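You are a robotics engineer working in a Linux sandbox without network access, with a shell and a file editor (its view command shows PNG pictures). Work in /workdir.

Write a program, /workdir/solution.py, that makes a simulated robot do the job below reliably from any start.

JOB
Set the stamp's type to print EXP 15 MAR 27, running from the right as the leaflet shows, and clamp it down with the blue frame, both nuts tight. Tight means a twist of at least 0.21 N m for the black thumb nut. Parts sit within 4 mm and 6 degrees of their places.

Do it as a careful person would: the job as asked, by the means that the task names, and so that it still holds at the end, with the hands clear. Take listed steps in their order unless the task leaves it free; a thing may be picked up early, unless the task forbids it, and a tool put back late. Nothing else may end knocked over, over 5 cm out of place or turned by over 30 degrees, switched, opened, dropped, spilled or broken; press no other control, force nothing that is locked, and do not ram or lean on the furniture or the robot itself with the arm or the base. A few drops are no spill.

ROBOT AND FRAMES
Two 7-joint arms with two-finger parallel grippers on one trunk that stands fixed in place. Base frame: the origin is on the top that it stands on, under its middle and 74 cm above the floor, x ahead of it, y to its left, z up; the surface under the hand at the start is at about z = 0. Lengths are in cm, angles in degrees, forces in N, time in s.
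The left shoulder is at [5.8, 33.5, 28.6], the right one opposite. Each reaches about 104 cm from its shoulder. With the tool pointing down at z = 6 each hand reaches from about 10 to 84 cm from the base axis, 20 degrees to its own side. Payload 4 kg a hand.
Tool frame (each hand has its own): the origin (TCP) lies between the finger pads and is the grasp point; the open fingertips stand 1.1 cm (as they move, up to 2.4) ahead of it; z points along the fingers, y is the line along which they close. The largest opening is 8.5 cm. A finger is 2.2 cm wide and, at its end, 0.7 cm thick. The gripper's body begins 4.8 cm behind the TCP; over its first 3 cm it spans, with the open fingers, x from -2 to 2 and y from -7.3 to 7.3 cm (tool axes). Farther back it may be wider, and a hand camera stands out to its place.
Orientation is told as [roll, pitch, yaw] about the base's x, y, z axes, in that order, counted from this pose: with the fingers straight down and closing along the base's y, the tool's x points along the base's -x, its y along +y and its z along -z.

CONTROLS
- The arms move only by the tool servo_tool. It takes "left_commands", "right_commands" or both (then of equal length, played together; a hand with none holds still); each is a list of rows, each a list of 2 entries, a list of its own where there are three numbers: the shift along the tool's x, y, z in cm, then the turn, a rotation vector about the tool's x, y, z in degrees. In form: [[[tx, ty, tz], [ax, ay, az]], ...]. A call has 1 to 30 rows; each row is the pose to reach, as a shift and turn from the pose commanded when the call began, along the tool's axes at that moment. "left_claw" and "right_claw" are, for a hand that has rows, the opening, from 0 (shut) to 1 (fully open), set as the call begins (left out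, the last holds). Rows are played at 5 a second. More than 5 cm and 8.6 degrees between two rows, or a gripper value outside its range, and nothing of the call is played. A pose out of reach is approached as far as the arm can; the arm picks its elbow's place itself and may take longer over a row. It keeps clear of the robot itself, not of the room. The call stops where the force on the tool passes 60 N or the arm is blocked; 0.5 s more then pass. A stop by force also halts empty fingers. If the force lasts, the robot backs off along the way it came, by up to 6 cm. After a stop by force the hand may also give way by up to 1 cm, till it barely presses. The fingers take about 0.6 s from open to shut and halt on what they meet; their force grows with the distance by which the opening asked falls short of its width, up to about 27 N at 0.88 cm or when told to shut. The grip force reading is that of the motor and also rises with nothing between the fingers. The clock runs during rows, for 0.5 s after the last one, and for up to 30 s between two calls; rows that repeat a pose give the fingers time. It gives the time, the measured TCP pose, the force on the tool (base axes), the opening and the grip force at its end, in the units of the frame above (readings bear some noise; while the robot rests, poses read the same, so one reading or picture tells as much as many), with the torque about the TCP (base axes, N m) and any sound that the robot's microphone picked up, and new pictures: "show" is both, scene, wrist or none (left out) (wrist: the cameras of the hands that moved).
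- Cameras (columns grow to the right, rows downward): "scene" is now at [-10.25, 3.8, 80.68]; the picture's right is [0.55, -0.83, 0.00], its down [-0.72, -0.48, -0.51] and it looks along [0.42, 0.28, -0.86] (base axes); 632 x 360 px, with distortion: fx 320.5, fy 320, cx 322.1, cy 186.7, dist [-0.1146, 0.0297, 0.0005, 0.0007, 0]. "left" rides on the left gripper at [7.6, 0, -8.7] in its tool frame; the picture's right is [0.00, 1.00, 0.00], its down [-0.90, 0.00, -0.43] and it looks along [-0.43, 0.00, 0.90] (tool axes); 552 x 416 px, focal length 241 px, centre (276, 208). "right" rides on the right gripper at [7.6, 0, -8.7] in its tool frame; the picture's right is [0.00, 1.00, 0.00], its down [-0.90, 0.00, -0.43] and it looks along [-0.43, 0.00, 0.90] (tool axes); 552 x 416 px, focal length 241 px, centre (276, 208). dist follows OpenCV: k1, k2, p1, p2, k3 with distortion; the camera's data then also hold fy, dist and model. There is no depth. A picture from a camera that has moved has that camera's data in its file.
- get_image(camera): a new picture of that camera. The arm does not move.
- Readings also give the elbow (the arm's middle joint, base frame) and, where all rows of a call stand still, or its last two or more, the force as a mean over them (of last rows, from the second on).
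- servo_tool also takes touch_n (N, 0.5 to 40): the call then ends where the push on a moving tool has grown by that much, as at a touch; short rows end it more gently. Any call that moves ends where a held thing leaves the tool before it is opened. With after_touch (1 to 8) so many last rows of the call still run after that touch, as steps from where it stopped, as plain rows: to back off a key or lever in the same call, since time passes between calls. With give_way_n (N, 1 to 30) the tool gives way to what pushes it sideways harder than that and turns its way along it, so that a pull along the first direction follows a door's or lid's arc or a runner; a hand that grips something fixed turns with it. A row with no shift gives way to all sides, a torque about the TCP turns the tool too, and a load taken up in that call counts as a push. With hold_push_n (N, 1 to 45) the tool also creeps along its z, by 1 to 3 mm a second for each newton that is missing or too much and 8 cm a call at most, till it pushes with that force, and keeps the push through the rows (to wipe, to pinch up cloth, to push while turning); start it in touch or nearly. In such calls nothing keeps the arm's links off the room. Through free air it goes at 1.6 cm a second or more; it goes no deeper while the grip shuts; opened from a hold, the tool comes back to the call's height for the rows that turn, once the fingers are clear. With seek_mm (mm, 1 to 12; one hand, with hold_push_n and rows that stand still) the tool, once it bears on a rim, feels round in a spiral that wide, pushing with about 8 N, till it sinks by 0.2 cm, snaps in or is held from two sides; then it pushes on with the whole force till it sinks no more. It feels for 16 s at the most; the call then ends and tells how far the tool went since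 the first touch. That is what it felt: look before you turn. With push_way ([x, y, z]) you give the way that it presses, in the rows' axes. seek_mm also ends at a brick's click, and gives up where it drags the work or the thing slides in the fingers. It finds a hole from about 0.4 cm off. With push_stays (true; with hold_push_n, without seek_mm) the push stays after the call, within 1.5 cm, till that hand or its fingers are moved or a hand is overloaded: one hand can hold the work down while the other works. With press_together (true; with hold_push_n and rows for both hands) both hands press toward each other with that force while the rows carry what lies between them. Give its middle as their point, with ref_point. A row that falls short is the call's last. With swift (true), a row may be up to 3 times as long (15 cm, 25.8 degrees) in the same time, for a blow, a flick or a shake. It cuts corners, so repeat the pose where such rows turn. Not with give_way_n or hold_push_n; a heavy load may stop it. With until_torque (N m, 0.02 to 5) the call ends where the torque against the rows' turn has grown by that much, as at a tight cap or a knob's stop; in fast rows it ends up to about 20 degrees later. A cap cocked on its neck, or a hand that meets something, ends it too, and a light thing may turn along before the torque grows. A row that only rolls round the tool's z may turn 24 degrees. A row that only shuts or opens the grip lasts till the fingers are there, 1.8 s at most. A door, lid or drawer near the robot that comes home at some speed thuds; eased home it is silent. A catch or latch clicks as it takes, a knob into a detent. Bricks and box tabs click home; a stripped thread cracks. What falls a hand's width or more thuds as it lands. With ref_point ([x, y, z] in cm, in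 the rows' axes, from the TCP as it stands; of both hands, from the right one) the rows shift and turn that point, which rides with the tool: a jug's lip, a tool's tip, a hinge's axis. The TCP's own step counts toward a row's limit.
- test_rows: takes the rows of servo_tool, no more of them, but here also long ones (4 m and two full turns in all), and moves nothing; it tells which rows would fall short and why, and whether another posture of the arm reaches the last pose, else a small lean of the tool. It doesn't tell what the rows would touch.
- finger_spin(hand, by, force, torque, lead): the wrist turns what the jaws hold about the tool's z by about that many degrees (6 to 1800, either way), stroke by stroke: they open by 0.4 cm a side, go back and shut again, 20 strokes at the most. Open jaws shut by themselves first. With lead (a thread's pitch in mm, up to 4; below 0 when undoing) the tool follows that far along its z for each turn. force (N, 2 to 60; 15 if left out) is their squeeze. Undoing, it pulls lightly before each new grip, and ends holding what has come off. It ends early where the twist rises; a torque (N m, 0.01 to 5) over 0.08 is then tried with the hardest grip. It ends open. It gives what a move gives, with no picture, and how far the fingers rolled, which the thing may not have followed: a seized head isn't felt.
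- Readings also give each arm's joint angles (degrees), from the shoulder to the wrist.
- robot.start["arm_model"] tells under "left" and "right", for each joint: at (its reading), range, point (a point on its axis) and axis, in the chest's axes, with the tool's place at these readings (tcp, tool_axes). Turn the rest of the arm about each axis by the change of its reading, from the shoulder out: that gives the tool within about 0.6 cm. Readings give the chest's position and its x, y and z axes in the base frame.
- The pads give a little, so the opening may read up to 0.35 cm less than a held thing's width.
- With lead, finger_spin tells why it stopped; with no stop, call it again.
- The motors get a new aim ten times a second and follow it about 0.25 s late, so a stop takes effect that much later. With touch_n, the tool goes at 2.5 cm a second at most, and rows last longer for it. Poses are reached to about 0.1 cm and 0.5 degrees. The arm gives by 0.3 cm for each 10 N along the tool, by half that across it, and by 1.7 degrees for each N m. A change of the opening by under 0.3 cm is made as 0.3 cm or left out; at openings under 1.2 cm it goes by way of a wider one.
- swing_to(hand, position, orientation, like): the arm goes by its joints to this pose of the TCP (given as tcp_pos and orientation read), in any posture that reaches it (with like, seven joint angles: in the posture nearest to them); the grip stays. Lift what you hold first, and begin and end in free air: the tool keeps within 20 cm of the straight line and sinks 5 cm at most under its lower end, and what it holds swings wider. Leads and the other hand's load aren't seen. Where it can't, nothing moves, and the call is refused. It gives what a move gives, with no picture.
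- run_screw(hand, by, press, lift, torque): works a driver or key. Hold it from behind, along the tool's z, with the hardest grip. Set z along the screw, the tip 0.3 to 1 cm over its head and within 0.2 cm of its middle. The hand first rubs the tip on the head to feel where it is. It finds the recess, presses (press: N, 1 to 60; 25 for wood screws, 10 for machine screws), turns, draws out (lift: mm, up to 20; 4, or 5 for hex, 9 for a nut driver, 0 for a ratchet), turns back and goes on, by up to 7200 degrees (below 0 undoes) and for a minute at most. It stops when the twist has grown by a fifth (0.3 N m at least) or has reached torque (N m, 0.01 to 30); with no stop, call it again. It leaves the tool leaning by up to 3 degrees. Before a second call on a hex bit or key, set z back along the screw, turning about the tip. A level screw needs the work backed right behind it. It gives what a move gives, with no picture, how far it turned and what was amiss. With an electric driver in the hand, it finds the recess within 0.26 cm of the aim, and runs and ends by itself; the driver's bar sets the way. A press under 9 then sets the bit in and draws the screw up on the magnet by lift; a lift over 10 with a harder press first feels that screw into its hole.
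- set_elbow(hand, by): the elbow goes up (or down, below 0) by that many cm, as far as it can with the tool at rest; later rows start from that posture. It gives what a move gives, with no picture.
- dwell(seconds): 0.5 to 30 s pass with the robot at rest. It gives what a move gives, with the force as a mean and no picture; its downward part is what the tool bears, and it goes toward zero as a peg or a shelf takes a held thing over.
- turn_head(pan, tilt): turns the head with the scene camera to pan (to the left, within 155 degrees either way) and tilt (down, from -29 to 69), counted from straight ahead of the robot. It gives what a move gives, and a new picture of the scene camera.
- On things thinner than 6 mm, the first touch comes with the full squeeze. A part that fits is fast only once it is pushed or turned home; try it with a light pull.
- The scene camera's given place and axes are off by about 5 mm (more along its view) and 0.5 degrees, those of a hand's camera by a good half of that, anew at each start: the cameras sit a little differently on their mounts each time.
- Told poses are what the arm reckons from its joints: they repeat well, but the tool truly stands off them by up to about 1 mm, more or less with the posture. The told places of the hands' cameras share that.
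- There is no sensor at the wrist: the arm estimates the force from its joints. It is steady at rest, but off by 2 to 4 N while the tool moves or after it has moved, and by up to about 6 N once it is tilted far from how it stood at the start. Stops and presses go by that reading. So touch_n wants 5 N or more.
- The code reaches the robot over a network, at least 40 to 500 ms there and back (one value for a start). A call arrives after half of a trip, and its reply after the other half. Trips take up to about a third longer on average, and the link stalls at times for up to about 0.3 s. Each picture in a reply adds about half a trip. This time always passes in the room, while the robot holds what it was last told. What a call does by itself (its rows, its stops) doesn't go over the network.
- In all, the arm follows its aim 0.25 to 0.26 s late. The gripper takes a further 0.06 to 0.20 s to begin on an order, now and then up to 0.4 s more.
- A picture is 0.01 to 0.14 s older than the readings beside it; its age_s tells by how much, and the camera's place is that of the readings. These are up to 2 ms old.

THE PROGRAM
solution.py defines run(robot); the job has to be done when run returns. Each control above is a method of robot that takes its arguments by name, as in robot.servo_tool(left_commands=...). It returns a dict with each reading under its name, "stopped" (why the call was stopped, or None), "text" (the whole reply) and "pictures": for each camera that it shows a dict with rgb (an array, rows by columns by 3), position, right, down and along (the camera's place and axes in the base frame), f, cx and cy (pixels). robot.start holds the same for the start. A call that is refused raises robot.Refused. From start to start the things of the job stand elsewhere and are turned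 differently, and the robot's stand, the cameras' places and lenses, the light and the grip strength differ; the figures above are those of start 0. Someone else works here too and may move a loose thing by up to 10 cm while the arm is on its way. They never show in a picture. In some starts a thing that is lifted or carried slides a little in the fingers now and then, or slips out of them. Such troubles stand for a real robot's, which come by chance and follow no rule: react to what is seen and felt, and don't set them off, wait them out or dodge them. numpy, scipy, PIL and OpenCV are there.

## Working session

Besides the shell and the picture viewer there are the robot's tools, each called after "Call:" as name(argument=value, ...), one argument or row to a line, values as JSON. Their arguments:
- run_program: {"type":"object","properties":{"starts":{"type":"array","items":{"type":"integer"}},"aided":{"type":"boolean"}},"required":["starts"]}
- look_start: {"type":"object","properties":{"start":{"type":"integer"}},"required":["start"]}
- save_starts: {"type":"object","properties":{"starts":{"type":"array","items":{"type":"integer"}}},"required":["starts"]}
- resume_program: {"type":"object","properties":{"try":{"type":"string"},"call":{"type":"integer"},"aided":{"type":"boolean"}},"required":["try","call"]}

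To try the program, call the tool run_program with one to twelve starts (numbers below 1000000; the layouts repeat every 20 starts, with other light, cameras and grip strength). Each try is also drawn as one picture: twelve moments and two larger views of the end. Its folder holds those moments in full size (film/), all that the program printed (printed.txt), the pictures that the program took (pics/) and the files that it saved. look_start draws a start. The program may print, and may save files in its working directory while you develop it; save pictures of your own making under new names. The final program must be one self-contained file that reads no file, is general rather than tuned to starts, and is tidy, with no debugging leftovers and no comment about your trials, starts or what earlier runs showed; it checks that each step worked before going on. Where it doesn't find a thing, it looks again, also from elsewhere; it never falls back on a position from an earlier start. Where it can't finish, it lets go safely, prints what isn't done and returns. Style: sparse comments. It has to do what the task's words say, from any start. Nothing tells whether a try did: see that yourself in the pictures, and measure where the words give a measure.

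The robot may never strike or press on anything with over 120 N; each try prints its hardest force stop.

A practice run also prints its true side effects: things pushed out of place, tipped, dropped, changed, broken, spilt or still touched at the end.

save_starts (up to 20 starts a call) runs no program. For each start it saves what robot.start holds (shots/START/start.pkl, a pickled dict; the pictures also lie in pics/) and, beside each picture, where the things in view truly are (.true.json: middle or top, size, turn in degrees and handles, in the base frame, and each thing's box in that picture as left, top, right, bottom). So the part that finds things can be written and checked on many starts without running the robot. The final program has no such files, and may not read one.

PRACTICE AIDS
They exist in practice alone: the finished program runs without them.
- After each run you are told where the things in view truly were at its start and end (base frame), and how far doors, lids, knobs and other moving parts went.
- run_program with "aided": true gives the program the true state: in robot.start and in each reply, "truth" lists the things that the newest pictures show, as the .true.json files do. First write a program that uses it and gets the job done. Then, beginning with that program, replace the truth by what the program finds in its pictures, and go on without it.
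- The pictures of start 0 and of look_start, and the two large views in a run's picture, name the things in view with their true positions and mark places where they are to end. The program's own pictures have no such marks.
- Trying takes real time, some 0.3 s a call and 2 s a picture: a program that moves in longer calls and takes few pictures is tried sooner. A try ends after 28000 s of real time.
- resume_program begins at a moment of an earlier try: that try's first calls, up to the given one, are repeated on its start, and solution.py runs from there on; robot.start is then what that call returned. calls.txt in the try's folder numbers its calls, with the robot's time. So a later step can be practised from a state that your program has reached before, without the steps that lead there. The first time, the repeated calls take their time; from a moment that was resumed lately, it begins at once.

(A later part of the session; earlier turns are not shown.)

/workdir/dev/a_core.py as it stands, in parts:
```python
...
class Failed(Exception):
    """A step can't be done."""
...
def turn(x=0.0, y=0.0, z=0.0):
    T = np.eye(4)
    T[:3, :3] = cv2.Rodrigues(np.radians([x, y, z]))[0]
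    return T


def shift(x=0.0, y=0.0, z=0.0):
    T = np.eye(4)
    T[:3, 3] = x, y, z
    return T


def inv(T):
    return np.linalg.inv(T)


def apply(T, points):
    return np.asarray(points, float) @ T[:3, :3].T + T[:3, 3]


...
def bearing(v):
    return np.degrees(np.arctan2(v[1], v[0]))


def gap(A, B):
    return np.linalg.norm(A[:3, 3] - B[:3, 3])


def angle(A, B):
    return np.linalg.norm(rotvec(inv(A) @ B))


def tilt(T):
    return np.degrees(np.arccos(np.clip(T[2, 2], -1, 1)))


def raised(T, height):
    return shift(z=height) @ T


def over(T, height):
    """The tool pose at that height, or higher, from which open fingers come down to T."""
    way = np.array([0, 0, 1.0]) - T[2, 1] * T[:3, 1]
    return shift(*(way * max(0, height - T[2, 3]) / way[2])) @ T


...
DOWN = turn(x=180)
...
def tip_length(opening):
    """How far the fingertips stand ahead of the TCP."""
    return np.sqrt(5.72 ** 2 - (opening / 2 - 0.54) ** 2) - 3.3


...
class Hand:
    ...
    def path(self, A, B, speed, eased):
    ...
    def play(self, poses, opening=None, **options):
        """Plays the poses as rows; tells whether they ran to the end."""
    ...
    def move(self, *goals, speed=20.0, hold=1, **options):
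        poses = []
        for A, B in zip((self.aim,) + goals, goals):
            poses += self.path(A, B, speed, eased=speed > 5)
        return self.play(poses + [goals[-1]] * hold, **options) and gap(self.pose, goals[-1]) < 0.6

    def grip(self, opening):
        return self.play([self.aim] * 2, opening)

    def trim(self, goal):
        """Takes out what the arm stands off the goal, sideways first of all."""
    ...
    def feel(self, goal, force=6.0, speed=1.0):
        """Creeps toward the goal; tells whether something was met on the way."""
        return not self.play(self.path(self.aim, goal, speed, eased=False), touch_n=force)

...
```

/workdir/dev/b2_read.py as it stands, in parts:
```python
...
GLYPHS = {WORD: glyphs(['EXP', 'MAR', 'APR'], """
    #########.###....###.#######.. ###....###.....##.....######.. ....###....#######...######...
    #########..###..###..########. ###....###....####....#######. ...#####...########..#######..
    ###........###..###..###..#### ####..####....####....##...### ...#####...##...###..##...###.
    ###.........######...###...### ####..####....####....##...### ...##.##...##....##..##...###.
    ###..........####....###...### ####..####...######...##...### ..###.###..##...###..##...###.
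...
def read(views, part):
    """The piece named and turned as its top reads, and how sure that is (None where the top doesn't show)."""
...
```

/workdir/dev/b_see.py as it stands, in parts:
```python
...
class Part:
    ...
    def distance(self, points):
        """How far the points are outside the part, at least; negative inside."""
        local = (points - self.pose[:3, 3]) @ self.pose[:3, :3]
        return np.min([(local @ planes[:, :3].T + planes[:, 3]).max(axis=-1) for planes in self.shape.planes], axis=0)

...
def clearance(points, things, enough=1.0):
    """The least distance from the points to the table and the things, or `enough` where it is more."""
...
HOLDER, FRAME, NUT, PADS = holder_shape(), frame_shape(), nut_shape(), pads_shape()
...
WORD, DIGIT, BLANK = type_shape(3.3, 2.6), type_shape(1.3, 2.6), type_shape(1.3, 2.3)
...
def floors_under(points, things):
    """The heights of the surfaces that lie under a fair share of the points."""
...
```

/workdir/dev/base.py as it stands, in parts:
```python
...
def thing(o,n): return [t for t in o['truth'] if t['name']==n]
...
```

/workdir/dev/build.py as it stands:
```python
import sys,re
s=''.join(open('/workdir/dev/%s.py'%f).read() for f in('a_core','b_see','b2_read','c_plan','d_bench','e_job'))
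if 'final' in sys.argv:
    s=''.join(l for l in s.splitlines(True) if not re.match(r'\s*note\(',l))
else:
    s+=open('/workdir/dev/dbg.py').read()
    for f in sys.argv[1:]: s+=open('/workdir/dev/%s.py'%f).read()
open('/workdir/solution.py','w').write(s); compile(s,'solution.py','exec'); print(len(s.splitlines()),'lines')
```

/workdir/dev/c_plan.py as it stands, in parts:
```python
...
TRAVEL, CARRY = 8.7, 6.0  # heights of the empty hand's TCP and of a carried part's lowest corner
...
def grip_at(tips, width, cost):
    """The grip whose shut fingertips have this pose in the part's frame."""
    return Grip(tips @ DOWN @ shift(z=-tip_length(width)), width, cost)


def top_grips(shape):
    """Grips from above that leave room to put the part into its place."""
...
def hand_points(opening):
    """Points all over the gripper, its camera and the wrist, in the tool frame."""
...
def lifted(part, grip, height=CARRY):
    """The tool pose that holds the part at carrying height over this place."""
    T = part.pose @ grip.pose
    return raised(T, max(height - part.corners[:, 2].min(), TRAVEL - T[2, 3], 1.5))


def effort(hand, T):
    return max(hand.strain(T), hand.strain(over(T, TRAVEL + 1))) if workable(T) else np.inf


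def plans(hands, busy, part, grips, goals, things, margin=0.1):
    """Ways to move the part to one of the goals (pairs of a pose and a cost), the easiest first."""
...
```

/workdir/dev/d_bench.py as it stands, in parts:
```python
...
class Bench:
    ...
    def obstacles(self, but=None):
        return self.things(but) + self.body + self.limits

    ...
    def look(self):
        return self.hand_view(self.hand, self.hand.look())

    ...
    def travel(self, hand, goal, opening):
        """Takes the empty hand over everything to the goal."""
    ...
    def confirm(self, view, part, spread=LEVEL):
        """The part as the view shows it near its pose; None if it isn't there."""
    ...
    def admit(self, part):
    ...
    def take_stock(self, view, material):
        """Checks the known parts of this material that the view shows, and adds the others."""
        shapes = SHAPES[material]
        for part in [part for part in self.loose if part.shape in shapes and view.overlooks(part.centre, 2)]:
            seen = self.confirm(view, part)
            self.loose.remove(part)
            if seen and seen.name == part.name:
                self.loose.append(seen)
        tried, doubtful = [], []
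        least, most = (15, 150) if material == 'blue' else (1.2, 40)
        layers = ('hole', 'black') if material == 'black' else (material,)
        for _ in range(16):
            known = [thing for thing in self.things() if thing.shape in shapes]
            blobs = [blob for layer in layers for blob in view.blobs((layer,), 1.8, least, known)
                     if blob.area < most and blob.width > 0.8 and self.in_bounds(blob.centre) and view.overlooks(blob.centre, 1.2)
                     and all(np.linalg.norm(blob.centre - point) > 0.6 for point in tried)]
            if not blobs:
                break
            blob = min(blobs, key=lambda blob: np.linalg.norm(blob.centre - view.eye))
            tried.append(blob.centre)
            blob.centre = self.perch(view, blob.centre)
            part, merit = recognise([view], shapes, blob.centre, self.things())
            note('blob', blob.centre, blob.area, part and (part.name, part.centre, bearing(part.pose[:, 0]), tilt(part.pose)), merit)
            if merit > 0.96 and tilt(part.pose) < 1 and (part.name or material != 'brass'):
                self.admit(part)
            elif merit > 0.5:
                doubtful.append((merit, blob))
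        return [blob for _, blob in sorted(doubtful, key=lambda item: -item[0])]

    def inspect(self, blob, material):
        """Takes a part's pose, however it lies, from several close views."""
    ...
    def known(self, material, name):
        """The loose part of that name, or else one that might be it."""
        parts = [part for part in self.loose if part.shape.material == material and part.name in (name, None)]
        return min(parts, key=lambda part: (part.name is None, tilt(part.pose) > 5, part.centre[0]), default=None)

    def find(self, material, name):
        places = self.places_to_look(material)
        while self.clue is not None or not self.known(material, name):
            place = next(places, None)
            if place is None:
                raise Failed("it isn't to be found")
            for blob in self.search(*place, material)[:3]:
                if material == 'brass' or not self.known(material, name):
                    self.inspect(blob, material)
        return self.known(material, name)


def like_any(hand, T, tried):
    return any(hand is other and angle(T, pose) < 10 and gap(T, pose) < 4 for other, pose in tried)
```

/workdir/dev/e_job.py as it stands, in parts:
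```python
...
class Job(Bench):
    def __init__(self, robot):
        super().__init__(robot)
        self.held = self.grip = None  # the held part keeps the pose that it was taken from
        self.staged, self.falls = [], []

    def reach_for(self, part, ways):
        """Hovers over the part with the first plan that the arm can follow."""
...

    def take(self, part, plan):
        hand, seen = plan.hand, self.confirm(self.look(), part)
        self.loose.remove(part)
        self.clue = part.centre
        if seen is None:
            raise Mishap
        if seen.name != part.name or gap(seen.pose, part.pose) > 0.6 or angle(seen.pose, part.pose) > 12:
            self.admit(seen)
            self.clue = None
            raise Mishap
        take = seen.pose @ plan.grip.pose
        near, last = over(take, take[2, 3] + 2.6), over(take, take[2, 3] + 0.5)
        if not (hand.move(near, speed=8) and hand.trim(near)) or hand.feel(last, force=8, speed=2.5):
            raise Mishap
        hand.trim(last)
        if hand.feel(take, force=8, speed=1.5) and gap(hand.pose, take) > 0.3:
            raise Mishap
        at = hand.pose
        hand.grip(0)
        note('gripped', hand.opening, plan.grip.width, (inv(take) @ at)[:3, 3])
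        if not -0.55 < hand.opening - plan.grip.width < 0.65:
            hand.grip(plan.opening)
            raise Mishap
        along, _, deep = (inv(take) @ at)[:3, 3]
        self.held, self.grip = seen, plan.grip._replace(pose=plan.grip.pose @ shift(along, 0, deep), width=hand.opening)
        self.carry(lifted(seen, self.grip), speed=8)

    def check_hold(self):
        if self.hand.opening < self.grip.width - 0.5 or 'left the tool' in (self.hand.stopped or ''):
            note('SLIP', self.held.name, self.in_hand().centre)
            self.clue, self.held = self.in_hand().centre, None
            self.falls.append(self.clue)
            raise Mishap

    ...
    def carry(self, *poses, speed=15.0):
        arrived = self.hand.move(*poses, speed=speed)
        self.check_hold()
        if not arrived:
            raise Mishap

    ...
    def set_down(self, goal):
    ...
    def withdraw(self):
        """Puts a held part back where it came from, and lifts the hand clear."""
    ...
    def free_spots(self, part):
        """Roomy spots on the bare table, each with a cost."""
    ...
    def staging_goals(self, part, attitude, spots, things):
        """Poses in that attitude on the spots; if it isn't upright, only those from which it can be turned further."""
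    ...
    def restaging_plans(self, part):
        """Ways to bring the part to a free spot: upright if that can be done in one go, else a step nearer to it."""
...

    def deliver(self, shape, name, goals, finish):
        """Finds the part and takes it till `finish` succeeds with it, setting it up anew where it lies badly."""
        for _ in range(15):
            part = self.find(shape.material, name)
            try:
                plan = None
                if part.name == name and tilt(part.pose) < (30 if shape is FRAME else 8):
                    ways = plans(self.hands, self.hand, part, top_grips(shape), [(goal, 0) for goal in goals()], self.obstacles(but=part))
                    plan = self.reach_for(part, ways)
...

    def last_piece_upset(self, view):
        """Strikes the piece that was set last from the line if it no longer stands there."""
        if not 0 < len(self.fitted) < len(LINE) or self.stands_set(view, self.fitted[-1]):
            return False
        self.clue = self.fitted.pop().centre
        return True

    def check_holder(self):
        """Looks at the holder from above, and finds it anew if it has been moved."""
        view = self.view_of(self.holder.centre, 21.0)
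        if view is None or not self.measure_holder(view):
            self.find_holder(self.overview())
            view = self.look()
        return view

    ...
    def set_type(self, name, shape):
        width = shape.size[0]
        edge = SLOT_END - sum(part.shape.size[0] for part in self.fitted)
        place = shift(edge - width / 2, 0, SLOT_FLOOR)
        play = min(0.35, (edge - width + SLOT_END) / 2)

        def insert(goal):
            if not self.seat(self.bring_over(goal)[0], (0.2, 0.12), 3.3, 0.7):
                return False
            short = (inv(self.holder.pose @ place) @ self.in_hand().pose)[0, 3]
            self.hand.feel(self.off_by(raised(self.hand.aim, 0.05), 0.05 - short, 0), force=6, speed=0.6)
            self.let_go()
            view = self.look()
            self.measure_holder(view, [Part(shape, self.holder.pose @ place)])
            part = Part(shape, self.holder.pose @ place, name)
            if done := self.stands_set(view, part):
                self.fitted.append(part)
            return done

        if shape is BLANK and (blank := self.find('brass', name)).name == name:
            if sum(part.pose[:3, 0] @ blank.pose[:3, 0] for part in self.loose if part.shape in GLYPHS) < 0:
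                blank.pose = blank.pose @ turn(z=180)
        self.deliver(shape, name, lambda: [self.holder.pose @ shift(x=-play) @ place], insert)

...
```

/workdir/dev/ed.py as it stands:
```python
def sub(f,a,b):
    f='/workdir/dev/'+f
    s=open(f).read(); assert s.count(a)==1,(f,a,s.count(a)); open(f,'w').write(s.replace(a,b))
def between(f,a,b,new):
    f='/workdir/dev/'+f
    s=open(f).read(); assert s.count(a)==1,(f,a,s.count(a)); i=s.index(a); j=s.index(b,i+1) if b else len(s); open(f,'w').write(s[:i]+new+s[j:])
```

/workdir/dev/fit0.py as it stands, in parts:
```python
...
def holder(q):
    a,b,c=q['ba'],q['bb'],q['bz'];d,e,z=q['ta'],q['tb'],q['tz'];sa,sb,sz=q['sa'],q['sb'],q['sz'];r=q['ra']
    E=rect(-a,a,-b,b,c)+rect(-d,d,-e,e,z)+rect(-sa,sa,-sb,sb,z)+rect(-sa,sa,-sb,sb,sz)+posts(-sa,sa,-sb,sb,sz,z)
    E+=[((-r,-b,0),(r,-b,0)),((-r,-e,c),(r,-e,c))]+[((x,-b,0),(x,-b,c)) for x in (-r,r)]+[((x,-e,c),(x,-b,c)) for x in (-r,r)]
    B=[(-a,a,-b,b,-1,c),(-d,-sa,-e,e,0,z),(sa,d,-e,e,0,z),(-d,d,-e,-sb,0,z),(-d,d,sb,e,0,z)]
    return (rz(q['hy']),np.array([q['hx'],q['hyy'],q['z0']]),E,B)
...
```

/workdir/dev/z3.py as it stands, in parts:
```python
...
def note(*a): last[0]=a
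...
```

```bash
cd /workdir/dev; cp e_job.py /tmp/e_job.v2; cp d_bench.py /tmp/d_bench.v2; cat ed.py; python - <<'E'
from ed import *
f='e_job.py'
between(f,'    def take(self, part, plan):','    def check_hold(self):','''    def take(self, part, plan):
        seen = self.confirm(self.look(), part)
        self.loose.remove(part)
        self.clue = part.centre
        if seen is None:
            raise Mishap
        if seen.name != part.name or gap(seen.pose, part.pose) > 0.6 or angle(seen.pose, part.pose) > 12:
            self.admit(seen)
            self.clue = None
            raise Mishap
        self.pick_up(seen, plan, 0.6)

    def pick_up(self, part, plan, tolerance):
        hand, take = plan.hand, part.pose @ plan.grip.pose
        near, last = over(take, take[2, 3] + 2.6), over(take, take[2, 3] + 0.5)
        if not (hand.move(near, speed=8) and hand.trim(near)) or hand.feel(last, force=8, speed=2.5):
            raise Mishap
        hand.trim(last)
        if hand.feel(take, force=8, speed=1.5) and gap(hand.pose, take) > 0.3:
            raise Mishap
        along, _, deep = (inv(take) @ hand.pose)[:3, 3]
        hand.grip(0)
        note('gripped', hand.opening, plan.grip.width, along, deep)
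        if abs(hand.opening - plan.grip.width) > tolerance:
            hand.grip(plan.opening)
            raise Mishap
        self.held, self.grip = part, plan.grip._replace(pose=plan.grip.pose @ shift(along, 0, deep), width=hand.opening)
        self.misses.clear()
        self.carry(lifted(part, self.grip), speed=8)

''')
sub(f,'self.staged, self.falls = [], []','self.staged, self.falls, self.misses = [], [], []')
between(f,'    def deliver(self, shape, name, goals, finish):','    def last_piece_upset','''    def snatch(self, shape, point):
        """Shuts the fingers round the point, just over the known things, and sets what they catch on bare table."""
        level = shift(*point[:2]) @ turn(z=bearing(self.holder.pose[:3, 0]))
        sweep = apply(level, list(product(np.linspace(-2.5, 2.5, 9), np.linspace(-1.1, 1.1, 5), [0])))
        part, things = Part(shape, raised(level, max(floors_under(sweep, self.things())))), self.obstacles()
        note('snatch', part.pose[:3, 3])
        grips = [grip_at(shift(z=0.25) @ turn(z=yaw), 2.3, 0) for yaw in (90, -90)]
        goals = self.staging_goals(part, np.eye(4), self.free_spots(part), things)
        if plan := self.reach_for(part, plans(self.hands, self.hand, part, grips, goals, things)):
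            self.pick_up(part, plan, 1.4)
            self.set_down(plan.goal)

    def drag(self, frame):
        """Presses the shut fingertips on the frame's outer rail and draws it clear of what it leans on."""
        things, across = self.obstacles(), turn(z=bearing(frame.pose[:3, 0]))[:3, 1]
        outline = apply(frame.pose, FRAME.edges.reshape(-1, 3)) * [1, 1, 0] + [0, 0, 1]
        way = max((across, -across), key=lambda way: np.min([thing.distance(outline + 4 * way) for thing in things], axis=0).clip(max=3).sum())
        inner, outer = sorted(apply(frame.pose, [(0, -0.9, 0.5), (0, 0.9, 0.5)]), key=lambda corner: corner @ way)
        tips = shift(*(inner + 1.4 * way)[:2], outer[2] + tip_length(0))
        options = [(hand, tips @ turn(z=bearing(way) + yaw) @ DOWN) for hand, yaw in product(self.hands, (0, 180))]
        hand, T = min(options, key=lambda option: effort(*option))
        note('drag', T[:3, 3], way)
        if clearance(apply(T, hand_points(0)), things) > 0.1 and self.travel(hand, over(T, TRAVEL + 0.5), 0):
            if hand.move(raised(T, 2), speed=8) and hand.feel(raised(T, -0.7), force=6, speed=1.5):
                hand.play(hand.path(hand.aim, shift(*4 * way) @ hand.aim, 1.5, eased=False), hold_push_n=8)
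                hand.aim = hand.pose
            self.withdraw()

    def deliver(self, shape, name, goals, finish):
        """Finds the part and takes it till `finish` succeeds with it, setting it up anew where it lies badly."""
        for _ in range(20):
            part, plan = self.find(shape.material, name), None
            missed = sum(np.linalg.norm((part.centre - miss)[:2]) < 2.5 for miss in self.misses)
            self.misses.append(part.centre)
            try:
                if missed % 3 < 2 and part.name == name and tilt(part.pose) < (30 if shape is FRAME else 8):
                    ways = plans(self.hands, self.hand, part, top_grips(shape), [(goal, 0) for goal in goals()], self.obstacles(but=part))
                    plan = self.reach_for(part, ways)
                if plan:
                    self.take(part, plan)
                    if finish(plan.goal):
                        self.clue = None
                        return
                    self.withdraw()
                    if self.last_piece_upset(self.check_holder()):
                        return
                elif missed % 3 < 2 and (plan := self.reach_for(part, self.restaging_plans(part))):
                    self.take(part, plan)
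                    self.staged.append(plan.goal)
                    self.set_down(plan.goal)
                else:
                    self.loose.remove(part)
                    self.clue = part.centre
                    if shape is FRAME:
                        self.drag(part)
                    elif missed:
                        self.snatch(part.shape, part.centre)
            except Mishap:
                note('mishap')
                self.withdraw()
                if self.clue is not None and self.holder.distance(self.clue[None])[0] < 8:
                    self.uncover_line(self.check_holder(), shape)
        raise Failed('it went wrong too often')

    def uncover_line(self, view, shape):
        """Lifts a fallen piece off the set type where it hides the lettering."""
        readings = [(read([view], part)[1], part.centre) for part in self.fitted if part.shape in GLYPHS]
        note('line', [sure for sure, _ in readings])
        hidden = [centre for sure, centre in readings if sure is not None and sure < 0.55]
        if hidden and shape.material == 'brass':
            try:
                self.snatch(shape, np.mean(hidden, axis=0))
            except Mishap:
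                self.withdraw()

''')
between(f,"        if shape is BLANK and (blank :=","        self.deliver(shape, name, lambda: [self.holder.pose @ shift(x=-play)","")
f='d_bench.py'
sub(f,'''                    self.inspect(blob, material)
        return self.known(material, name)
''','''                    self.inspect(blob, material)
        part = self.known(material, name)
        if part.shape is BLANK and part.pose[:3, 0] @ self.homes.get('EXP', part.pose)[:3, 0] < 0:
            part.pose = part.pose @ turn(z=180)  # it has no lettering to tell its way round, so it follows the other type
        return part
''')
sub(f,"if merit > 0.96 and tilt(part.pose) < 1 and (part.name or material != 'brass'):",
"# A frame that has left its place may lean, which a single picture doesn't tell.\n            if merit > 0.96 and tilt(part.pose) < 1 and (part.name or material == 'black' or (material == 'blue' and 'frame' not in self.homes)):")
E
grep -n "def set_type" -A22 e_job.py
```

```text
def sub(f,a,b):
    f='/workdir/dev/'+f
    s=open(f).read(); assert s.count(a)==1,(f,a,s.count(a)); open(f,'w').write(s.replace(a,b))
def between(f,a,b,new):
    f='/workdir/dev/'+f
    s=open(f).read(); assert s.count(a)==1,(f,a,s.count(a)); i=s.index(a); j=s.index(b,i+1) if b else len(s); open(f,'w').write(s[:i]+new+s[j:])
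288:    def set_type(self, name, shape):
289-        width = shape.size[0]
290-        edge = SLOT_END - sum(part.shape.size[0] for part in self.fitted)
291-        place = shift(edge - width / 2, 0, SLOT_FLOOR)
292-        play = min(0.35, (edge - width + SLOT_END) / 2)
293-
294-        def insert(goal):
295-            if not self.seat(self.bring_over(goal)[0], (0.2, 0.12), 3.3, 0.7):
296-                return False
297-            short = (inv(self.holder.pose @ place) @ self.in_hand().pose)[0, 3]
298-            self.hand.feel(self.off_by(raised(self.hand.aim, 0.05), 0.05 - short, 0), force=6, speed=0.6)
299-            self.let_go()
300-            view = self.look()
301-            self.measure_holder(view, [Part(shape, self.holder.pose @ place)])
302-            part = Part(shape, self.holder.pose @ place, name)
303-            if done := self.stands_set(view, part):
304-                self.fitted.append(part)
305-            return done
306-
307-        self.deliver(shape, name, lambda: [self.holder.pose @ shift(x=-play) @ place], insert)
308-
309-    def set_line(self):
310-        for _ in range(2 * len(LINE)):
```

```bash
cd /workdir/dev; python - <<'E'
from ed import *
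f='e_job.py'
between(f,'    def drag(self, frame):','    def deliver(','''    def drag(self, frame):
        """Presses the shut fingertips on the frame's outer rail and draws it clear of what it leans on."""
        things, across = self.obstacles(), turn(z=bearing(frame.pose[:3, 0]))[:3, 1]
        outline = apply(frame.pose, FRAME.edges.reshape(-1, 3))
        flat = outline * [1, 1, 0] + [0, 0, 1]
        way = max((across, -across), key=lambda way: np.min([thing.distance(flat + 4 * way) for thing in things], axis=0).clip(max=3).sum())
        length = next((k for k in range(4) if clearance(outline + (k + 1) * way, things) < -0.25), 4)
        inner, outer = sorted(apply(frame.pose, [(0, -0.9, 0.5), (0, 0.9, 0.5)]), key=lambda corner: corner @ way)
        tips = shift(*(inner + 1.4 * way)[:2], outer[2] + tip_length(0))
        options = [(hand, tips @ turn(z=bearing(way) + yaw) @ DOWN) for hand, yaw in product(self.hands, (0, 180))]
        hand, T = min(options, key=lambda option: effort(*option))
        note('drag', T[:3, 3], way, length)
        if length and clearance(apply(T, hand_points(0)), things) > 0.1 and self.travel(hand, over(T, TRAVEL + 0.5), 0):
            if hand.move(raised(T, 2), speed=8) and hand.feel(raised(T, -0.7), force=6, speed=1.5):
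                hand.play(hand.path(hand.aim, shift(*length * way) @ hand.aim, 1.5, eased=False), hold_push_n=8)
                hand.aim = hand.pose
            self.withdraw()

''')
E
cat > faults.txt <<'E'
{81:[('frame','drop',0.6,(0,0),(0,0,0)),('frame','drop',1.0,(0,1.6),(0,0,0)),('frame','drop',1.0,(0.6,0.3),(0,0,0))],
 82:[('frame','drop',0.93,(0,0),(0,0,0)),('frame','drop',1.0,(3,-2.5),(0,0,0))],
 83:[('frame','drop',0.75,(0,0),(0,0,0)),('frame','drop',1.0,(0,-3.5),(0,0,0)),('nut','drop',0.8,(0,0),(25,0,0))],
 84:[('frame','drop',0.45,(0,0),(0,0,0)),('frame','drop',1.0,(0,3),(0,0,0))],
 88:[('5','drop',1.0,(2.5,0),(0,0,0)),('7','drop',1.0,(4,0),(0,0,0)),('frame','drop',0.85,(0,0),(0,0,0))],
 90:[('MAR','drop',1.0,(4,0),(0,0,0)),('nut','drop',0.8,(0,0),(25,0,0)),('nut','drop',1.0,(-3,0),(0,0,0))],
 95:[('1','drop',1.0,(2.8,0.3),(0,10,0)),('frame','drop',0.7,(0,0),(0,0,0))],
 98:[('frame','drop',0.8,(0,0),(0,0,0)),('frame','drop',1.0,(-2,0),(0,0,0))]}
E
python mkf.py; python build.py f_faults
```

```text
1898 lines
```

Call:
run_program(
  starts=[81,82,83,84,88,90,95,98],
  aided=true,
)

```text
start 81: the program ran to its end; ended at 1278 s after 648 calls; force stops 0; side effects: none; picture: runs/024_start81/film.png
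truly, at the start (base frame, cm): type holder middle [25.0, -4.2, 2.4], turned -90.0 degrees; expiry type middle [35.2, 23.0, 2.0], turned -90.0 degrees; blank type middle [23.6, 23.1, 1.8], turned -90.0 degrees; one type middle [29.4, 20.6, 2.0], turned -90.0 degrees; five type middle [23.6, 28.6, 2.0], turned -90.0 degrees; march type middle [35.2, 16.6, 2.0], turned -90.0 degrees; two type middle [29.4, 15.8, 2.0], turned -90.0 degrees; seven type middle [29.4, 30.2, 2.0], turned -90.0 degrees; clamp frame middle [27.4, -26.7, 2.1], turned 1.0 degrees; black thumb nut middle [23.0, -33.5, 1.3], turned -179.0 degrees; black thumb nut middle [32.0, -33.3, 1.3], turned -179.0 degrees; date stamp leaflet middle [57.9, -9.1, 13.3], turned -91.0 degrees; april type middle [35.2, 29.4, 2.0], turned -90.0 degrees; four type middle [29.4, 25.4, 2.0], turned -90.0 degrees; type tray middle [29.4, 23.0, 0.6], turned -90.0 degrees; eight type middle [23.6, 17.6, 2.0], turned -90.0 degrees
truly, at the end (base frame, cm): type holder middle [25.0, -4.2, 2.4], turned -90.0 degrees; expiry type middle [25.0, -9.2, 2.8], turned -90.0 degrees; blank type middle [25.0, -6.9, 2.6], turned -90.0 degrees; one type middle [25.0, -5.6, 2.8], turned -90.0 degrees; five type middle [24.9, -4.3, 2.8], turned -90.0 degrees; march type middle [24.9, -2.0, 2.8], turned -90.0 degrees; two type middle [24.9, 0.3, 2.8], turned -90.0 degrees; seven type middle [24.9, 1.6, 2.8], turned -90.0 degrees; clamp frame middle [24.9, -4.3, 2.8], turned -90.0 degrees; black thumb nut middle [25.0, -14.2, 3.8], turned -175.0 degrees; black thumb nut middle [24.9, 5.8, 3.8], turned 157.0 degrees
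faults [('frame', 'drop', 0.6, (0, 0), (0, 0, 0)), ('frame', 'drop', 1.0, (0, 1.6), (0, 0, 0)), ('frame', 'drop', 1.0, (0.6, 0.3), (0, 0, 0))]
Done: the type is set for EXP 15 MAR 27 and clamped, both nuts tight.

start 82: the program ran to its end; ended at 848 s after 329 calls; force stops 0; side effects: none; picture: runs/024_start82/film.png
truly, at the start (base frame, cm): type holder middle [25.0, 5.8, 2.4], turned -90.0 degrees; expiry type middle [34.1, 32.3, 2.0], turned -91.0 degrees; blank type middle [22.5, 32.5, 1.8], turned -91.0 degrees; one type middle [28.3, 30.0, 2.0], turned -91.0 degrees; five type middle [22.6, 38.0, 2.0], turned -91.0 degrees; march type middle [34.0, 25.9, 2.0], turned -91.0 degrees; two type middle [28.2, 25.2, 2.0], turned -91.0 degrees; seven type middle [28.4, 39.6, 2.0], turned -91.0 degrees; clamp frame middle [24.7, -15.8, 2.1], turned 0.0 degrees; black thumb nut middle [20.2, -22.5, 1.3], turned 180.0 degrees; black thumb nut middle [29.2, -22.5, 1.3], turned 180.0 degrees; april type middle [34.2, 38.7, 2.0], turned -91.0 degrees; date stamp leaflet middle [53.8, 12.7, 13.3], turned -100.0 degrees; four type middle [28.4, 34.8, 2.0], turned -91.0 degrees; type tray middle [28.3, 32.4, 0.6], turned -91.0 degrees; eight type middle [22.4, 27.0, 2.0], turned -91.0 degrees
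truly, at the end (base frame, cm): type holder middle [24.9, 5.8, 2.4], turned -90.0 degrees; expiry type middle [24.9, 0.8, 2.8], turned -90.0 degrees; blank type middle [24.9, 3.1, 2.6], turned -90.0 degrees; one type middle [25.0, 4.4, 2.8], turned -90.0 degrees; five type middle [24.9, 5.7, 2.8], turned -90.0 degrees; march type middle [24.9, 8.0, 2.8], turned -90.0 degrees; two type middle [24.9, 10.3, 2.8], turned -90.0 degrees; seven type middle [25.0, 11.6, 2.8], turned -90.0 degrees; clamp frame middle [25.0, 5.8, 2.8], turned -90.0 degrees; black thumb nut middle [25.0, -4.2, 3.8], turned 180.0 degrees; black thumb nut middle [24.9, 15.8, 3.8], turned -179.0 degrees
faults [('frame', 'drop', 0.93, (0, 0), (0, 0, 0)), ('frame', 'drop', 1.0, (3, -2.5), (0, 0, 0))]
Done: the type is set for EXP 15 MAR 27 and clamped, both nuts tight.

start 83: the program ran to its end; ended at 787 s after 508 calls; force stops 1, the hardest at 60 N; side effects: none; picture: runs/024_start83/film.png
truly, at the start (base frame, cm): type holder middle [25.0, 5.8, 2.4], turned -90.0 degrees; expiry type middle [32.8, 31.3, 2.0], turned -90.0 degrees; blank type middle [21.2, 31.3, 1.8], turned -90.0 degrees; one type middle [27.0, 28.9, 2.0], turned -90.0 degrees; five type middle [21.2, 36.8, 2.0], turned -90.0 degrees; march type middle [32.8, 24.9, 2.0], turned -90.0 degrees; two type middle [27.0, 24.1, 2.0], turned -90.0 degrees; seven type middle [27.0, 38.5, 2.0], turned -90.0 degrees; clamp frame middle [21.8, -15.1, 2.1], turned 7.0 degrees; black thumb nut middle [18.2, -22.3, 1.3], turned -173.0 degrees; black thumb nut middle [27.1, -21.2, 1.3], turned -173.0 degrees; date stamp leaflet middle [51.0, 1.7, 13.3], turned -90.0 degrees; april type middle [32.8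, 37.7, 2.0], turned -90.0 degrees; four type middle [27.0, 33.7, 2.0], turned -90.0 degrees; clamp tray middle [22.1, -17.6, 0.9], turned -83.0 degrees; type tray middle [27.0, 31.3, 0.6], turned -90.0 degrees
truly, at the end (base frame, cm): type holder middle [25.0, 5.8, 2.4], turned -90.0 degrees; expiry type middle [25.0, 0.8, 2.8], turned -90.0 degrees; one type middle [25.0, 4.4, 2.8], turned -90.0 degrees; five type middle [25.0, 5.7, 2.8], turned -90.0 degrees; march type middle [25.0, 8.0, 2.8], turned -90.0 degrees; two type middle [25.0, 10.3, 2.8], turned -90.0 degrees; seven type middle [25.0, 11.6, 2.8], turned -90.0 degrees; clamp frame middle [35.2, 5.7, 0.3], turned -96.0 degrees; black thumb nut middle [18.2, -22.3, 1.3], turned -173.0 degrees; black thumb nut middle [27.1, -21.2, 1.3], turned -173.0 degrees
faults [('frame', 'drop', 0.75, (0, 0), (0, 0, 0)), ('frame', 'drop', 1.0, (0, -3.5), (0, 0, 0)), ('nut', 'drop', 0.8, (0, 0), (25, 0, 0))]
Stopped at laying the frame on: it isn't to be found. Not done: laying the frame on, putting the right nut on, tightening the right nut, putting the left nut on, tightening the left nut, checking the stamp, tidying the spare type.

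start 84: the program ran to its end; ended at 619 s after 495 calls; force stops 0; side effects: none; picture: runs/024_start84/film.png
truly, at the start (base frame, cm): type holder middle [21.5, -10.7, 2.4], turned -178.0 degrees; expiry type middle [35.8, 23.6, 2.0], turned -86.0 degrees; blank type middle [24.2, 22.9, 1.8], turned -86.0 degrees; one type middle [30.2, 20.9, 2.0], turned -86.0 degrees; five type middle [23.9, 28.4, 2.0], turned -86.0 degrees; march type middle [36.2, 17.3, 2.0], turned -86.0 degrees; two type middle [30.5, 16.1, 2.0], turned -86.0 degrees; seven type middle [29.5, 30.4, 2.0], turned -86.0 degrees; clamp frame middle [27.4, -25.3, 2.1], turned -5.0 degrees; black thumb nut middle [22.4, -31.6, 1.3], turned 175.0 degrees; black thumb nut middle [31.4, -32.3, 1.3], turned 175.0 degrees; date stamp leaflet middle [56.3, 1.1, 13.3], turned -94.0 degrees; four type middle [29.8, 25.7, 2.0], turned -86.0 degrees; april type middle [35.4, 30.0, 2.0], turned -86.0 degrees; type tray middle [30.0, 23.3, 0.6], turned -86.0 degrees; eight type middle [24.6, 17.4, 2.0], turned -86.0 degrees
truly, at the end (base frame, cm): type holder middle [21.5, -10.6, 2.4], turned -178.0 degrees; expiry type middle [16.5, -10.8, 2.8], turned -178.0 degrees; blank type middle [18.8, -10.7, 2.6], turned -178.0 degrees; one type middle [20.1, -10.7, 2.8], turned -178.0 degrees; five type middle [21.4, -10.6, 2.8], turned -178.0 degrees; march type middle [23.7, -10.5, 2.8], turned -178.0 degrees; two type middle [26.0, -10.4, 2.8], turned -178.0 degrees; seven type middle [27.3, -10.4, 2.8], turned -178.0 degrees; clamp frame middle [25.2, -16.3, 0.3], turned 3.0 degrees; black thumb nut middle [23.9, -30.0, 1.3], turned -178.0 degrees; black thumb nut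 middle [33.0, -29.6, 1.3], turned -177.0 degrees
faults [('frame', 'drop', 0.45, (0, 0), (0, 0, 0)), ('frame', 'drop', 1.0, (0, 3), (0, 0, 0))]
Stopped at laying the frame on: it went wrong too often. Not done: laying the frame on, putting the right nut on, tightening the right nut, putting the left nut on, tightening the left nut, checking the stamp, tidying the spare type.

start 88: the program ran to its end; ended at 1329 s after 663 calls; force stops 0; side effects: none; picture: runs/024_start88/film.png
truly, at the start (base frame, cm): type holder middle [25.0, -4.2, 2.4], turned -90.0 degrees; expiry type middle [32.8, 21.3, 2.0], turned -90.0 degrees; blank type middle [21.2, 21.3, 1.8], turned -90.0 degrees; one type middle [27.0, 18.9, 2.0], turned -90.0 degrees; five type middle [21.2, 26.8, 2.0], turned -90.0 degrees; march type middle [32.8, 14.9, 2.0], turned -90.0 degrees; two type middle [27.0, 14.1, 2.0], turned -90.0 degrees; seven type middle [27.0, 28.5, 2.0], turned -90.0 degrees; clamp frame middle [28.0, -26.3, 2.1], turned 5.0 degrees; black thumb nut middle [24.1, -33.4, 1.3], turned -175.0 degrees; black thumb nut middle [33.1, -32.6, 1.3], turned -175.0 degrees; date stamp leaflet middle [56.9, 0.5, 13.3], turned -90.0 degrees; clamp tray middle [28.2, -28.8, 0.9], turned -85.0 degrees; april type middle [32.8, 27.7, 2.0], turned -90.0 degrees; four type middle [27.0, 23.7, 2.0], turned -90.0 degrees; type tray middle [27.0, 21.3, 0.6], turned -90.0 degrees
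truly, at the end (base frame, cm): type holder middle [25.0, -4.2, 2.4], turned -90.0 degrees; expiry type middle [25.0, -9.2, 2.8], turned -90.0 degrees; blank type middle [25.0, -6.9, 2.6], turned -90.0 degrees; one type middle [25.0, -5.6, 2.8], turned -90.0 degrees; five type middle [24.9, -4.3, 2.8], turned -90.0 degrees; march type middle [24.9, -2.0, 2.8], turned -90.0 degrees; two type middle [25.0, 0.3, 2.8], turned -90.0 degrees; seven type middle [25.0, 1.6, 2.8], turned -89.0 degrees; clamp frame middle [25.0, -4.2, 2.8], turned -90.0 degrees; black thumb nut middle [25.0, 5.8, 3.8], turned 176.0 degrees; black thumb nut middle [25.0, -14.2, 3.8], turned 134.0 degrees
faults [('5', 'drop', 1.0, (2.5, 0), (0, 0, 0)), ('7', 'drop', 1.0, (4, 0), (0, 0, 0)), ('frame', 'drop', 0.85, (0, 0), (0, 0, 0))]
Done: the type is set for EXP 15 MAR 27 and clamped, both nuts tight.

start 90: the program ran to its end; ended at 556 s after 349 calls; force stops 0; side effects: none; picture: runs/024_start90/film.png
truly, at the start (base frame, cm): type holder middle [25.0, -4.2, 2.4], turned -90.0 degrees; expiry type middle [32.8, 21.3, 2.0], turned -90.0 degrees; blank type middle [21.2, 21.3, 1.8], turned -90.0 degrees; one type middle [27.0, 18.9, 2.0], turned -90.0 degrees; five type middle [21.2, 26.8, 2.0], turned -90.0 degrees; march type middle [32.8, 14.9, 2.0], turned -90.0 degrees; two type middle [27.0, 14.1, 2.0], turned -90.0 degrees; seven type middle [27.0, 28.5, 2.0], turned -90.0 degrees; clamp frame middle [27.2, -25.5, 2.1], turned 4.0 degrees; black thumb nut middle [23.1, -32.5, 1.3], turned -176.0 degrees; black thumb nut middle [32.1, -31.9, 1.3], turned -176.0 degrees; april type middle [32.8, 27.7, 2.0], turned -90.0 degrees; date stamp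 leaflet middle [56.4, 3.0, 13.3], turned -85.0 degrees; four type middle [27.0, 23.7, 2.0], turned -90.0 degrees; type tray middle [27.0, 21.3, 0.6], turned -90.0 degrees; eight type middle [21.2, 15.8, 2.0], turned -90.0 degrees
truly, at the end (base frame, cm): type holder middle [25.0, -4.2, 2.4], turned -90.0 degrees; expiry type middle [25.0, -9.2, 2.8], turned -90.0 degrees; one type middle [25.0, -5.6, 2.8], turned -90.0 degrees; five type middle [25.0, -4.3, 2.8], turned -90.0 degrees; march type middle [25.1, -5.7, 5.5], turned -90.0 degrees; two type middle [27.0, 14.1, 2.0], turned -90.0 degrees; seven type middle [27.0, 28.5, 2.0], turned -90.0 degrees; clamp frame middle [27.2, -25.5, 2.1], turned 4.0 degrees; black thumb nut middle [23.1, -32.5, 1.3], turned -176.0 degrees; black thumb nut middle [32.1, -31.9, 1.3], turned -176.0 degrees
faults [('MAR', 'drop', 1.0, (4, 0), (0, 0, 0)), ('nut', 'drop', 0.8, (0, 0), (25, 0, 0)), ('nut', 'drop', 1.0, (-3, 0), (0, 0, 0))]
Stopped at setting the type: it isn't to be found. Not done: setting the type, laying the frame on, putting the right nut on, tightening the right nut, putting the left nut on, tightening the left nut, checking the stamp, tidying the spare type.

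start 95: the program ran to its end; ended at 917 s after 698 calls; force stops 0; side effects: none; picture: runs/024_start95/film.png
truly, at the start (base frame, cm): type holder middle [21.7, -3.0, 2.4], turned -172.0 degrees; expiry type middle [27.8, 31.3, 2.0], turned -90.0 degrees; blank type middle [16.2, 31.3, 1.8], turned -90.0 degrees; one type middle [22.0, 28.9, 2.0], turned -90.0 degrees; five type middle [16.2, 36.8, 2.0], turned -90.0 degrees; march type middle [27.8, 24.9, 2.0], turned -90.0 degrees; two type middle [22.0, 24.1, 2.0], turned -90.0 degrees; seven type middle [22.0, 38.5, 2.0], turned -90.0 degrees; clamp frame middle [23.1, -16.1, 2.1], turned 2.0 degrees; black thumb nut middle [18.8, -22.9, 1.3], turned -178.0 degrees; black thumb nut middle [27.8, -22.7, 1.3], turned -178.0 degrees; date stamp leaflet middle [52.0, 0.8, 13.3], turned -94.0 degrees; april type middle [27.8, 37.7, 2.0], turned -90.0 degrees; four type middle [22.0, 33.7, 2.0], turned -90.0 degrees; type tray middle [22.0, 31.3, 0.6], turned -90.0 degrees; clamp tray middle [23.2, -18.6, 0.9], turned -88.0 degrees
truly, at the end (base frame, cm): type holder middle [21.7, -3.0, 2.4], turned -172.0 degrees; expiry type middle [16.8, -3.7, 2.8], turned -172.0 degrees; blank type middle [19.1, -3.4, 2.6], turned -172.0 degrees; one type middle [20.3, -3.1, 2.8], turned -172.0 degrees; five type middle [21.6, -2.9, 2.8], turned -172.0 degrees; march type middle [23.9, -2.6, 2.8], turned -172.0 degrees; two type middle [26.2, -2.3, 2.8], turned -172.0 degrees; seven type middle [27.5, -2.1, 2.8], turned -172.0 degrees; clamp frame middle [21.8, -8.6, 0.9], turned 6.0 degrees; black thumb nut middle [18.9, -23.0, 1.3], turned -178.0 degrees; black thumb nut middle [27.9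, -22.7, 1.3], turned -178.0 degrees
faults [('1', 'drop', 1.0, (2.8, 0.3), (0, 10, 0)), ('frame', 'drop', 0.7, (0, 0), (0, 0, 0))]
Stopped at laying the frame on: it went wrong too often. Not done: laying the frame on, putting the right nut on, tightening the right nut, putting the left nut on, tightening the left nut, checking the stamp, tidying the spare type.

start 98: the program ran to its end; ended at 634 s after 434 calls; force stops 0; side effects: none; picture: runs/024_start98/film.png
truly, at the start (base frame, cm): type holder middle [22.8, -11.0, 2.4], turned -4.0 degrees; expiry type middle [32.8, 21.3, 2.0], turned -90.0 degrees; blank type middle [21.2, 21.3, 1.8], turned -90.0 degrees; one type middle [27.0, 18.9, 2.0], turned -90.0 degrees; five type middle [21.2, 26.8, 2.0], turned -90.0 degrees; march type middle [32.8, 14.9, 2.0], turned -90.0 degrees; two type middle [27.0, 14.1, 2.0], turned -90.0 degrees; seven type middle [27.0, 28.5, 2.0], turned -90.0 degrees; clamp frame middle [26.5, -25.5, 2.1], turned 7.0 degrees; black thumb nut middle [22.8, -32.7, 1.3], turned -173.0 degrees; black thumb nut middle [31.8, -31.6, 1.3], turned -173.0 degrees; date stamp leaflet middle [58.3, -0.9, 13.3], turned -90.0 degrees; april type middle [32.8, 27.7, 2.0], turned -90.0 degrees; four type middle [27.0, 23.7, 2.0], turned -90.0 degrees; type tray middle [27.0, 21.3, 0.6], turned -90.0 degrees; eight type middle [21.2, 15.8, 2.0], turned -90.0 degrees
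truly, at the end (base frame, cm): type holder middle [22.8, -11.0, 2.4], turned -4.0 degrees; expiry type middle [27.8, -11.3, 2.8], turned -4.0 degrees; blank type middle [25.5, -11.1, 2.6], turned -4.0 degrees; one type middle [24.2, -11.0, 2.8], turned -4.0 degrees; five type middle [22.9, -11.0, 2.8], turned -4.0 degrees; march type middle [20.6, -10.8, 2.8], turned -4.0 degrees; two type middle [18.3, -10.6, 2.8], turned -4.0 degrees; seven type middle [17.0, -10.6, 2.8], turned -4.0 degrees; clamp frame middle [23.6, -16.9, 0.3], turned -3.0 degrees; black thumb nut middle [22.8, -32.7, 1.3], turned -173.0 degrees; black thumb nut middle [31.8, -31.6, 1.3], turned -173.0 degrees
faults [('frame', 'drop', 0.8, (0, 0), (0, 0, 0)), ('frame', 'drop', 1.0, (-2, 0), (0, 0, 0))]
Stopped at laying the frame on: it went wrong too often. Not done: laying the frame on, putting the right nut on, tightening the right nut, putting the left nut on, tightening the left nut, checking the stamp, tidying the spare type.
```

```bash
cd /workdir/dev; cat > fl.sh <<'E'
#!/bin/bash
# fl.sh run n-lines [from-fault-index]
awk -v k=${3:-1} '/FAULT/{n++} n>=k' /workdir/runs/$1/log.txt | grep -E "^\s+(\*|T)|LOOK|passed|blocked" | grep -v -E "\* tray|T (one|two|five|seven|march|expiry|blank) " | sed -e 's/ \[[^]]*\] F\[.*\] *LOOK/ LOOK/' -e 's/servo //' | head -$2 | cut -c1-150
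E
chmod +x fl.sh; python sm.py 024; ./fl.sh 024_start83 60 1
```

```text
024_start81 real 1133 hold 0.58 conf 1.02 {'frame': 10} blank:SLIP[23 22 6] blank:mishap frame:SLIP[25 -13 7] frame:mishap frame:insp1.11 frame:lean11/0 frame:SLIP[27 -12 8] frame:mishap frame:insp1.09 frame:lean16/0 frame:SLIP[26 -4 7] frame:mishap frame:insp1.15 frame:lean25/0 frame:mishap frame:insp1.15 frame:lean23/0 frame:mishap frame:insp1.14 frame:insp1.16 frame:mishap frame:insp1.14 frame:SLIP[24 -3 6] frame:mishap frame:insp1.07 frame:insp0.45 frame:insp0.50 frame:insp0.89 frame:insp0.94 frame:lean19/12 left nut:lean3/3
024_start82  real 784 hold 0.47 conf 0.88 {'frame': 2} 5:lean6/6 7:lean6/6 frame:SLIP[25 4 7] frame:mishap frame:insp1.07 frame:SLIP[27 8 6] frame:mishap frame:insp1.14 T-left nut:short
024_start83  real 644 hold 0.64 conf 0.99 {} 5:lean3/3 7:lean9/9 7:SLIP[27 38 7] 7:mishap 7:lean9/9 frame:SLIP[24 0 7] frame:mishap frame:insp1.04 frame:insp1.07 frame:lean8/6 frame:SLIP[28 5 6] frame:mishap frame:insp1.05 frame:insp0.32 frame:insp1.10 frame:mishap frame:insp1.02 frame:#371BLOCK frame:mishap frame:insp1.01 frame:insp0.44 frame:insp0.56
024_start84  real 565 hold 0.62 conf 0.79 {'2': 2} frame:SLIP[24 -18 7] frame:mishap frame:insp1.09 frame:lean23/0 frame:mishap frame:insp1.10 frame:lean23/8 frame:mishap frame:insp1.10 frame:insp1.11 frame:mishap frame:insp1.04 frame:insp0.99 frame:insp0.98 frame:lean8/8 frame:mishap frame:insp0.95 frame:insp0.97x3 frame:insp0.96x2 frame:insp0.97x3 frame:insp0.98 frame:insp0.96 frame:insp0.97
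024_start88 real 1133 hold 0.59 conf 0.31 {'5': 3, '7': 2} 5:SLIP[25 -6 7] 5:mishap 5:insp0.95 5:lean14/14 5:short 5:lean12/12 5:mishap 5:insp0.93 5:insp0.88 5:lean38/22 5:mishap 5:insp0.92 5:lean32/18 5:mishap 5:insp1.06 5:lean42/60 5:mishap 5:lean3/3 5:lean57/45 7:SLIP[24 -2 7] 7:mishapx3 7:insp1.06 7:lean52/38 frame:SLIP[25 -7 7] frame:mishap frame:insp1.14 frame:lean21/0 frame:mishap frame:insp1.15 frame:insp1.07 left nut:insp0.93
024_start90  real 467 hold 0.77 conf 0.53 {} EXP:SLIP[32 21 7] EXP:mishap MAR:SLIP[25 -5 7] MAR:mishap MAR:insp0.61 MAR:insp0.91 MAR:insp0.54 MAR:insp0.00 MAR:insp0.60 MAR:insp0.82 MAR:mishap MAR:insp0.51 MAR:insp0.00 MAR:insp0.54 MAR:insp0.78
024_start95  real 803 hold 0.57 conf 0.58 {'blank': 2, '1': 7, '5': 2} blank:lean8/8 blank:short 1:SLIP[18 -3 7] 1:mishap 1:insp0.69 1:REFUSED 1:insp0.73 1:lean7/7 1:mishap 1:insp0.68 1:lean25/25 1:mishap 1:insp0.68 1:lean25/25 1:mishap 1:lean3/3 1:lean57/45 1:short 1:REFUSED 1:lean3/3 1:lean42/60 1:short 1:lean57/45 1:insp1.02 1:lean40/38 1:lean38/40 1:lean57/45 1:short 5:lean30/30 7:lean6/6 frame:lean3/3 frame:SLIP[22 -6 6] frame:mishap frame:insp1.04 frame:insp1.05 frame:insp1.01 frame:insp1.05 frame:insp1.01 frame:insp1.05 frame:insp1.03 frame:insp1.05x4 frame:insp1.04 frame:insp1.02 frame:insp1.05 frame:insp1.03 frame:insp1.04x4
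024_start98  real 547 hold 0.48 conf 1.05 {} frame:SLIP[23 -13 7] frame:mishap frame:insp1.13 frame:lean23/8 frame:mishap frame:insp1.14 frame:lean26/8 frame:mishap frame:insp1.15 frame:insp1.14x3 frame:insp1.13 frame:insp1.14x12
  * FAULT ('frame', 'drop', 0.75, (0, 0), (0, 0, 0))
  T clamp frame [24.2, 0.6, 7.1] -66.0 0
  T clamp frame [22.8, 0.4, 3.3] -70.0 38
  * SLIP frame [24.13 0.60 7.09]
  * mishap
#176 302s l [24.34, 6.87, 15.17] LOOK30  
  * holder [25.00 5.81 0.02] -90.14 0.75
  * line (0.49 0.92 0.91 0.81 0.88 0.87)
#179 305s l [23.61, 1.33, 15.72] LOOK31  
  * blob [22.91 0.24 3.40] 73.78 (None [22.20 0.71 0.25] 108.39 0.00) 0.86
#182 310s l [22.37, 0.23, 18.08] LOOK32  
#185 313s l [25.57, -6.18, 17.37] LOOK33  
#188 316s l [26.95, 5.73, 17.42] LOOK34  
  * inspect 3 (None [22.82 0.46 3.27] 109.51 37.90) 1.04
  * drag [21.99 0.31 5.33] [-0.94 -0.33 0.00] 4
  T clamp frame [19.9, -0.3, 2.3] -43.0 12
#200 342s r [22.31, -0.35, 15.38] LOOK35  
  * blob [20.32 -1.17 1.80] 93.03 (None [20.35 -2.35 0.25] 132.12 0.00) 1.04
#203 345s r [20.08, -1.66, 16.16] LOOK36  
#206 348s r [27.05, -0.4, 15.44] LOOK37  
#209 351s r [15.99, 4.24, 15.46] LOOK38  
  * inspect 3 (None [19.95 -0.31 2.28] 136.88 11.80) 1.07
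  * plan frame right lean 8.44 6.00 width 4.00 6.80 cost 10.20
#213 358s r [19.12, -1.05, 8.48] LOOK39  
  * confirm frame frame [20.01 -0.31 2.28] [0.06 0.00 0.00] 0.01 1.23
  T clamp frame [20.0, -0.3, 2.3] -43.0 12
  * gripped 3.99 4.00 0.04 0.03
  T clamp frame [19.9, -0.3, 8.2] -43.0 12
  * FAULT ('frame', 'drop', 1.0, (0, -3.5), (0, 0, 0))
  T clamp frame [28.5, 5.9, 6.4] -90.0 0
  T clamp frame [28.4, 5.8, 1.7] -90.0 48
  * SLIP frame [28.46 5.86 6.46]
  * mishap
#225 377s r [24.41, 4.88, 15.08] LOOK40  
  * holder [24.96 5.77 -0.05] -90.39 0.64
  * line (0.89 0.93 0.85 0.82 0.89 0.92)
#228 380s r [28.12, 5.22, 15.62] LOOK41  
  * blob [28.31 5.24 1.80] 79.94 (None [27.89 5.71 0.25] 89.93 0.00) 1.02
#231 384s r [27.96, 5.17, 16.31] LOOK42  
#234 387s r [33.97, 1.32, 15.57] LOOK43  
#237 390s r [28.99, 12.22, 15.57] LOOK44  
  * inspect 3 (None [28.38 5.83 1.64] 89.84 47.52) 1.05
  * drag [29.36 5.83 3.54] [1.00 -0.00 -0.00] 4
  T clamp frame [28.4, 5.8, 1.6] -90.0 48
  T clamp frame [31.6, 5.6, 0.2] -88.0 0
  T clamp frame [31.6, 5.6, 0.3] -88.0 0
#249 417s l [27.94, 6.53, 15.41] LOOK45  
  * blob [31.61 5.58 1.80] 74.86 (None [33.37 6.25 0.25] 77.55 0.00) 0.35
#252 422s l [21.48, -16.84, 15.41] LOOK46  
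#255 425s l [26.48, -16.22, 15.39] LOOK47  
#258 428s l [16.82, -17.37, 15.42] LOOK48  
#265 440s l [30.51, 6.23, 15.23] LOOK50  
  * blob [31.80 5.21 1.80] 80.37 (None [33.47 5.43 0.25] 78.00 0.00) 0.38
#268 444s l [27.49, -24.75, 15.61] LOOK51  
#271 448s l [27.6, -8.81, 15.66] LOOK52  
  * blob [31.72 1.25 1.80] 36.37 (None [38.89 3.22 0.25] 43.10 0.00) 0.27
#274 452s l [27.61, 7.23, 15.72] LOOK53  
  * blob [31.58 6.08 1.80] 71.99 (None [33.00 5.45 0.25] 78.10 0.00) 0.33
#277 456s l [27.33, 22.88, 15.69] LOOK54  
  * blob [31.62 11.42 1.80] 25.67 (None [31.57 5.60 0.25] 92.28 0.00) 1.12
```

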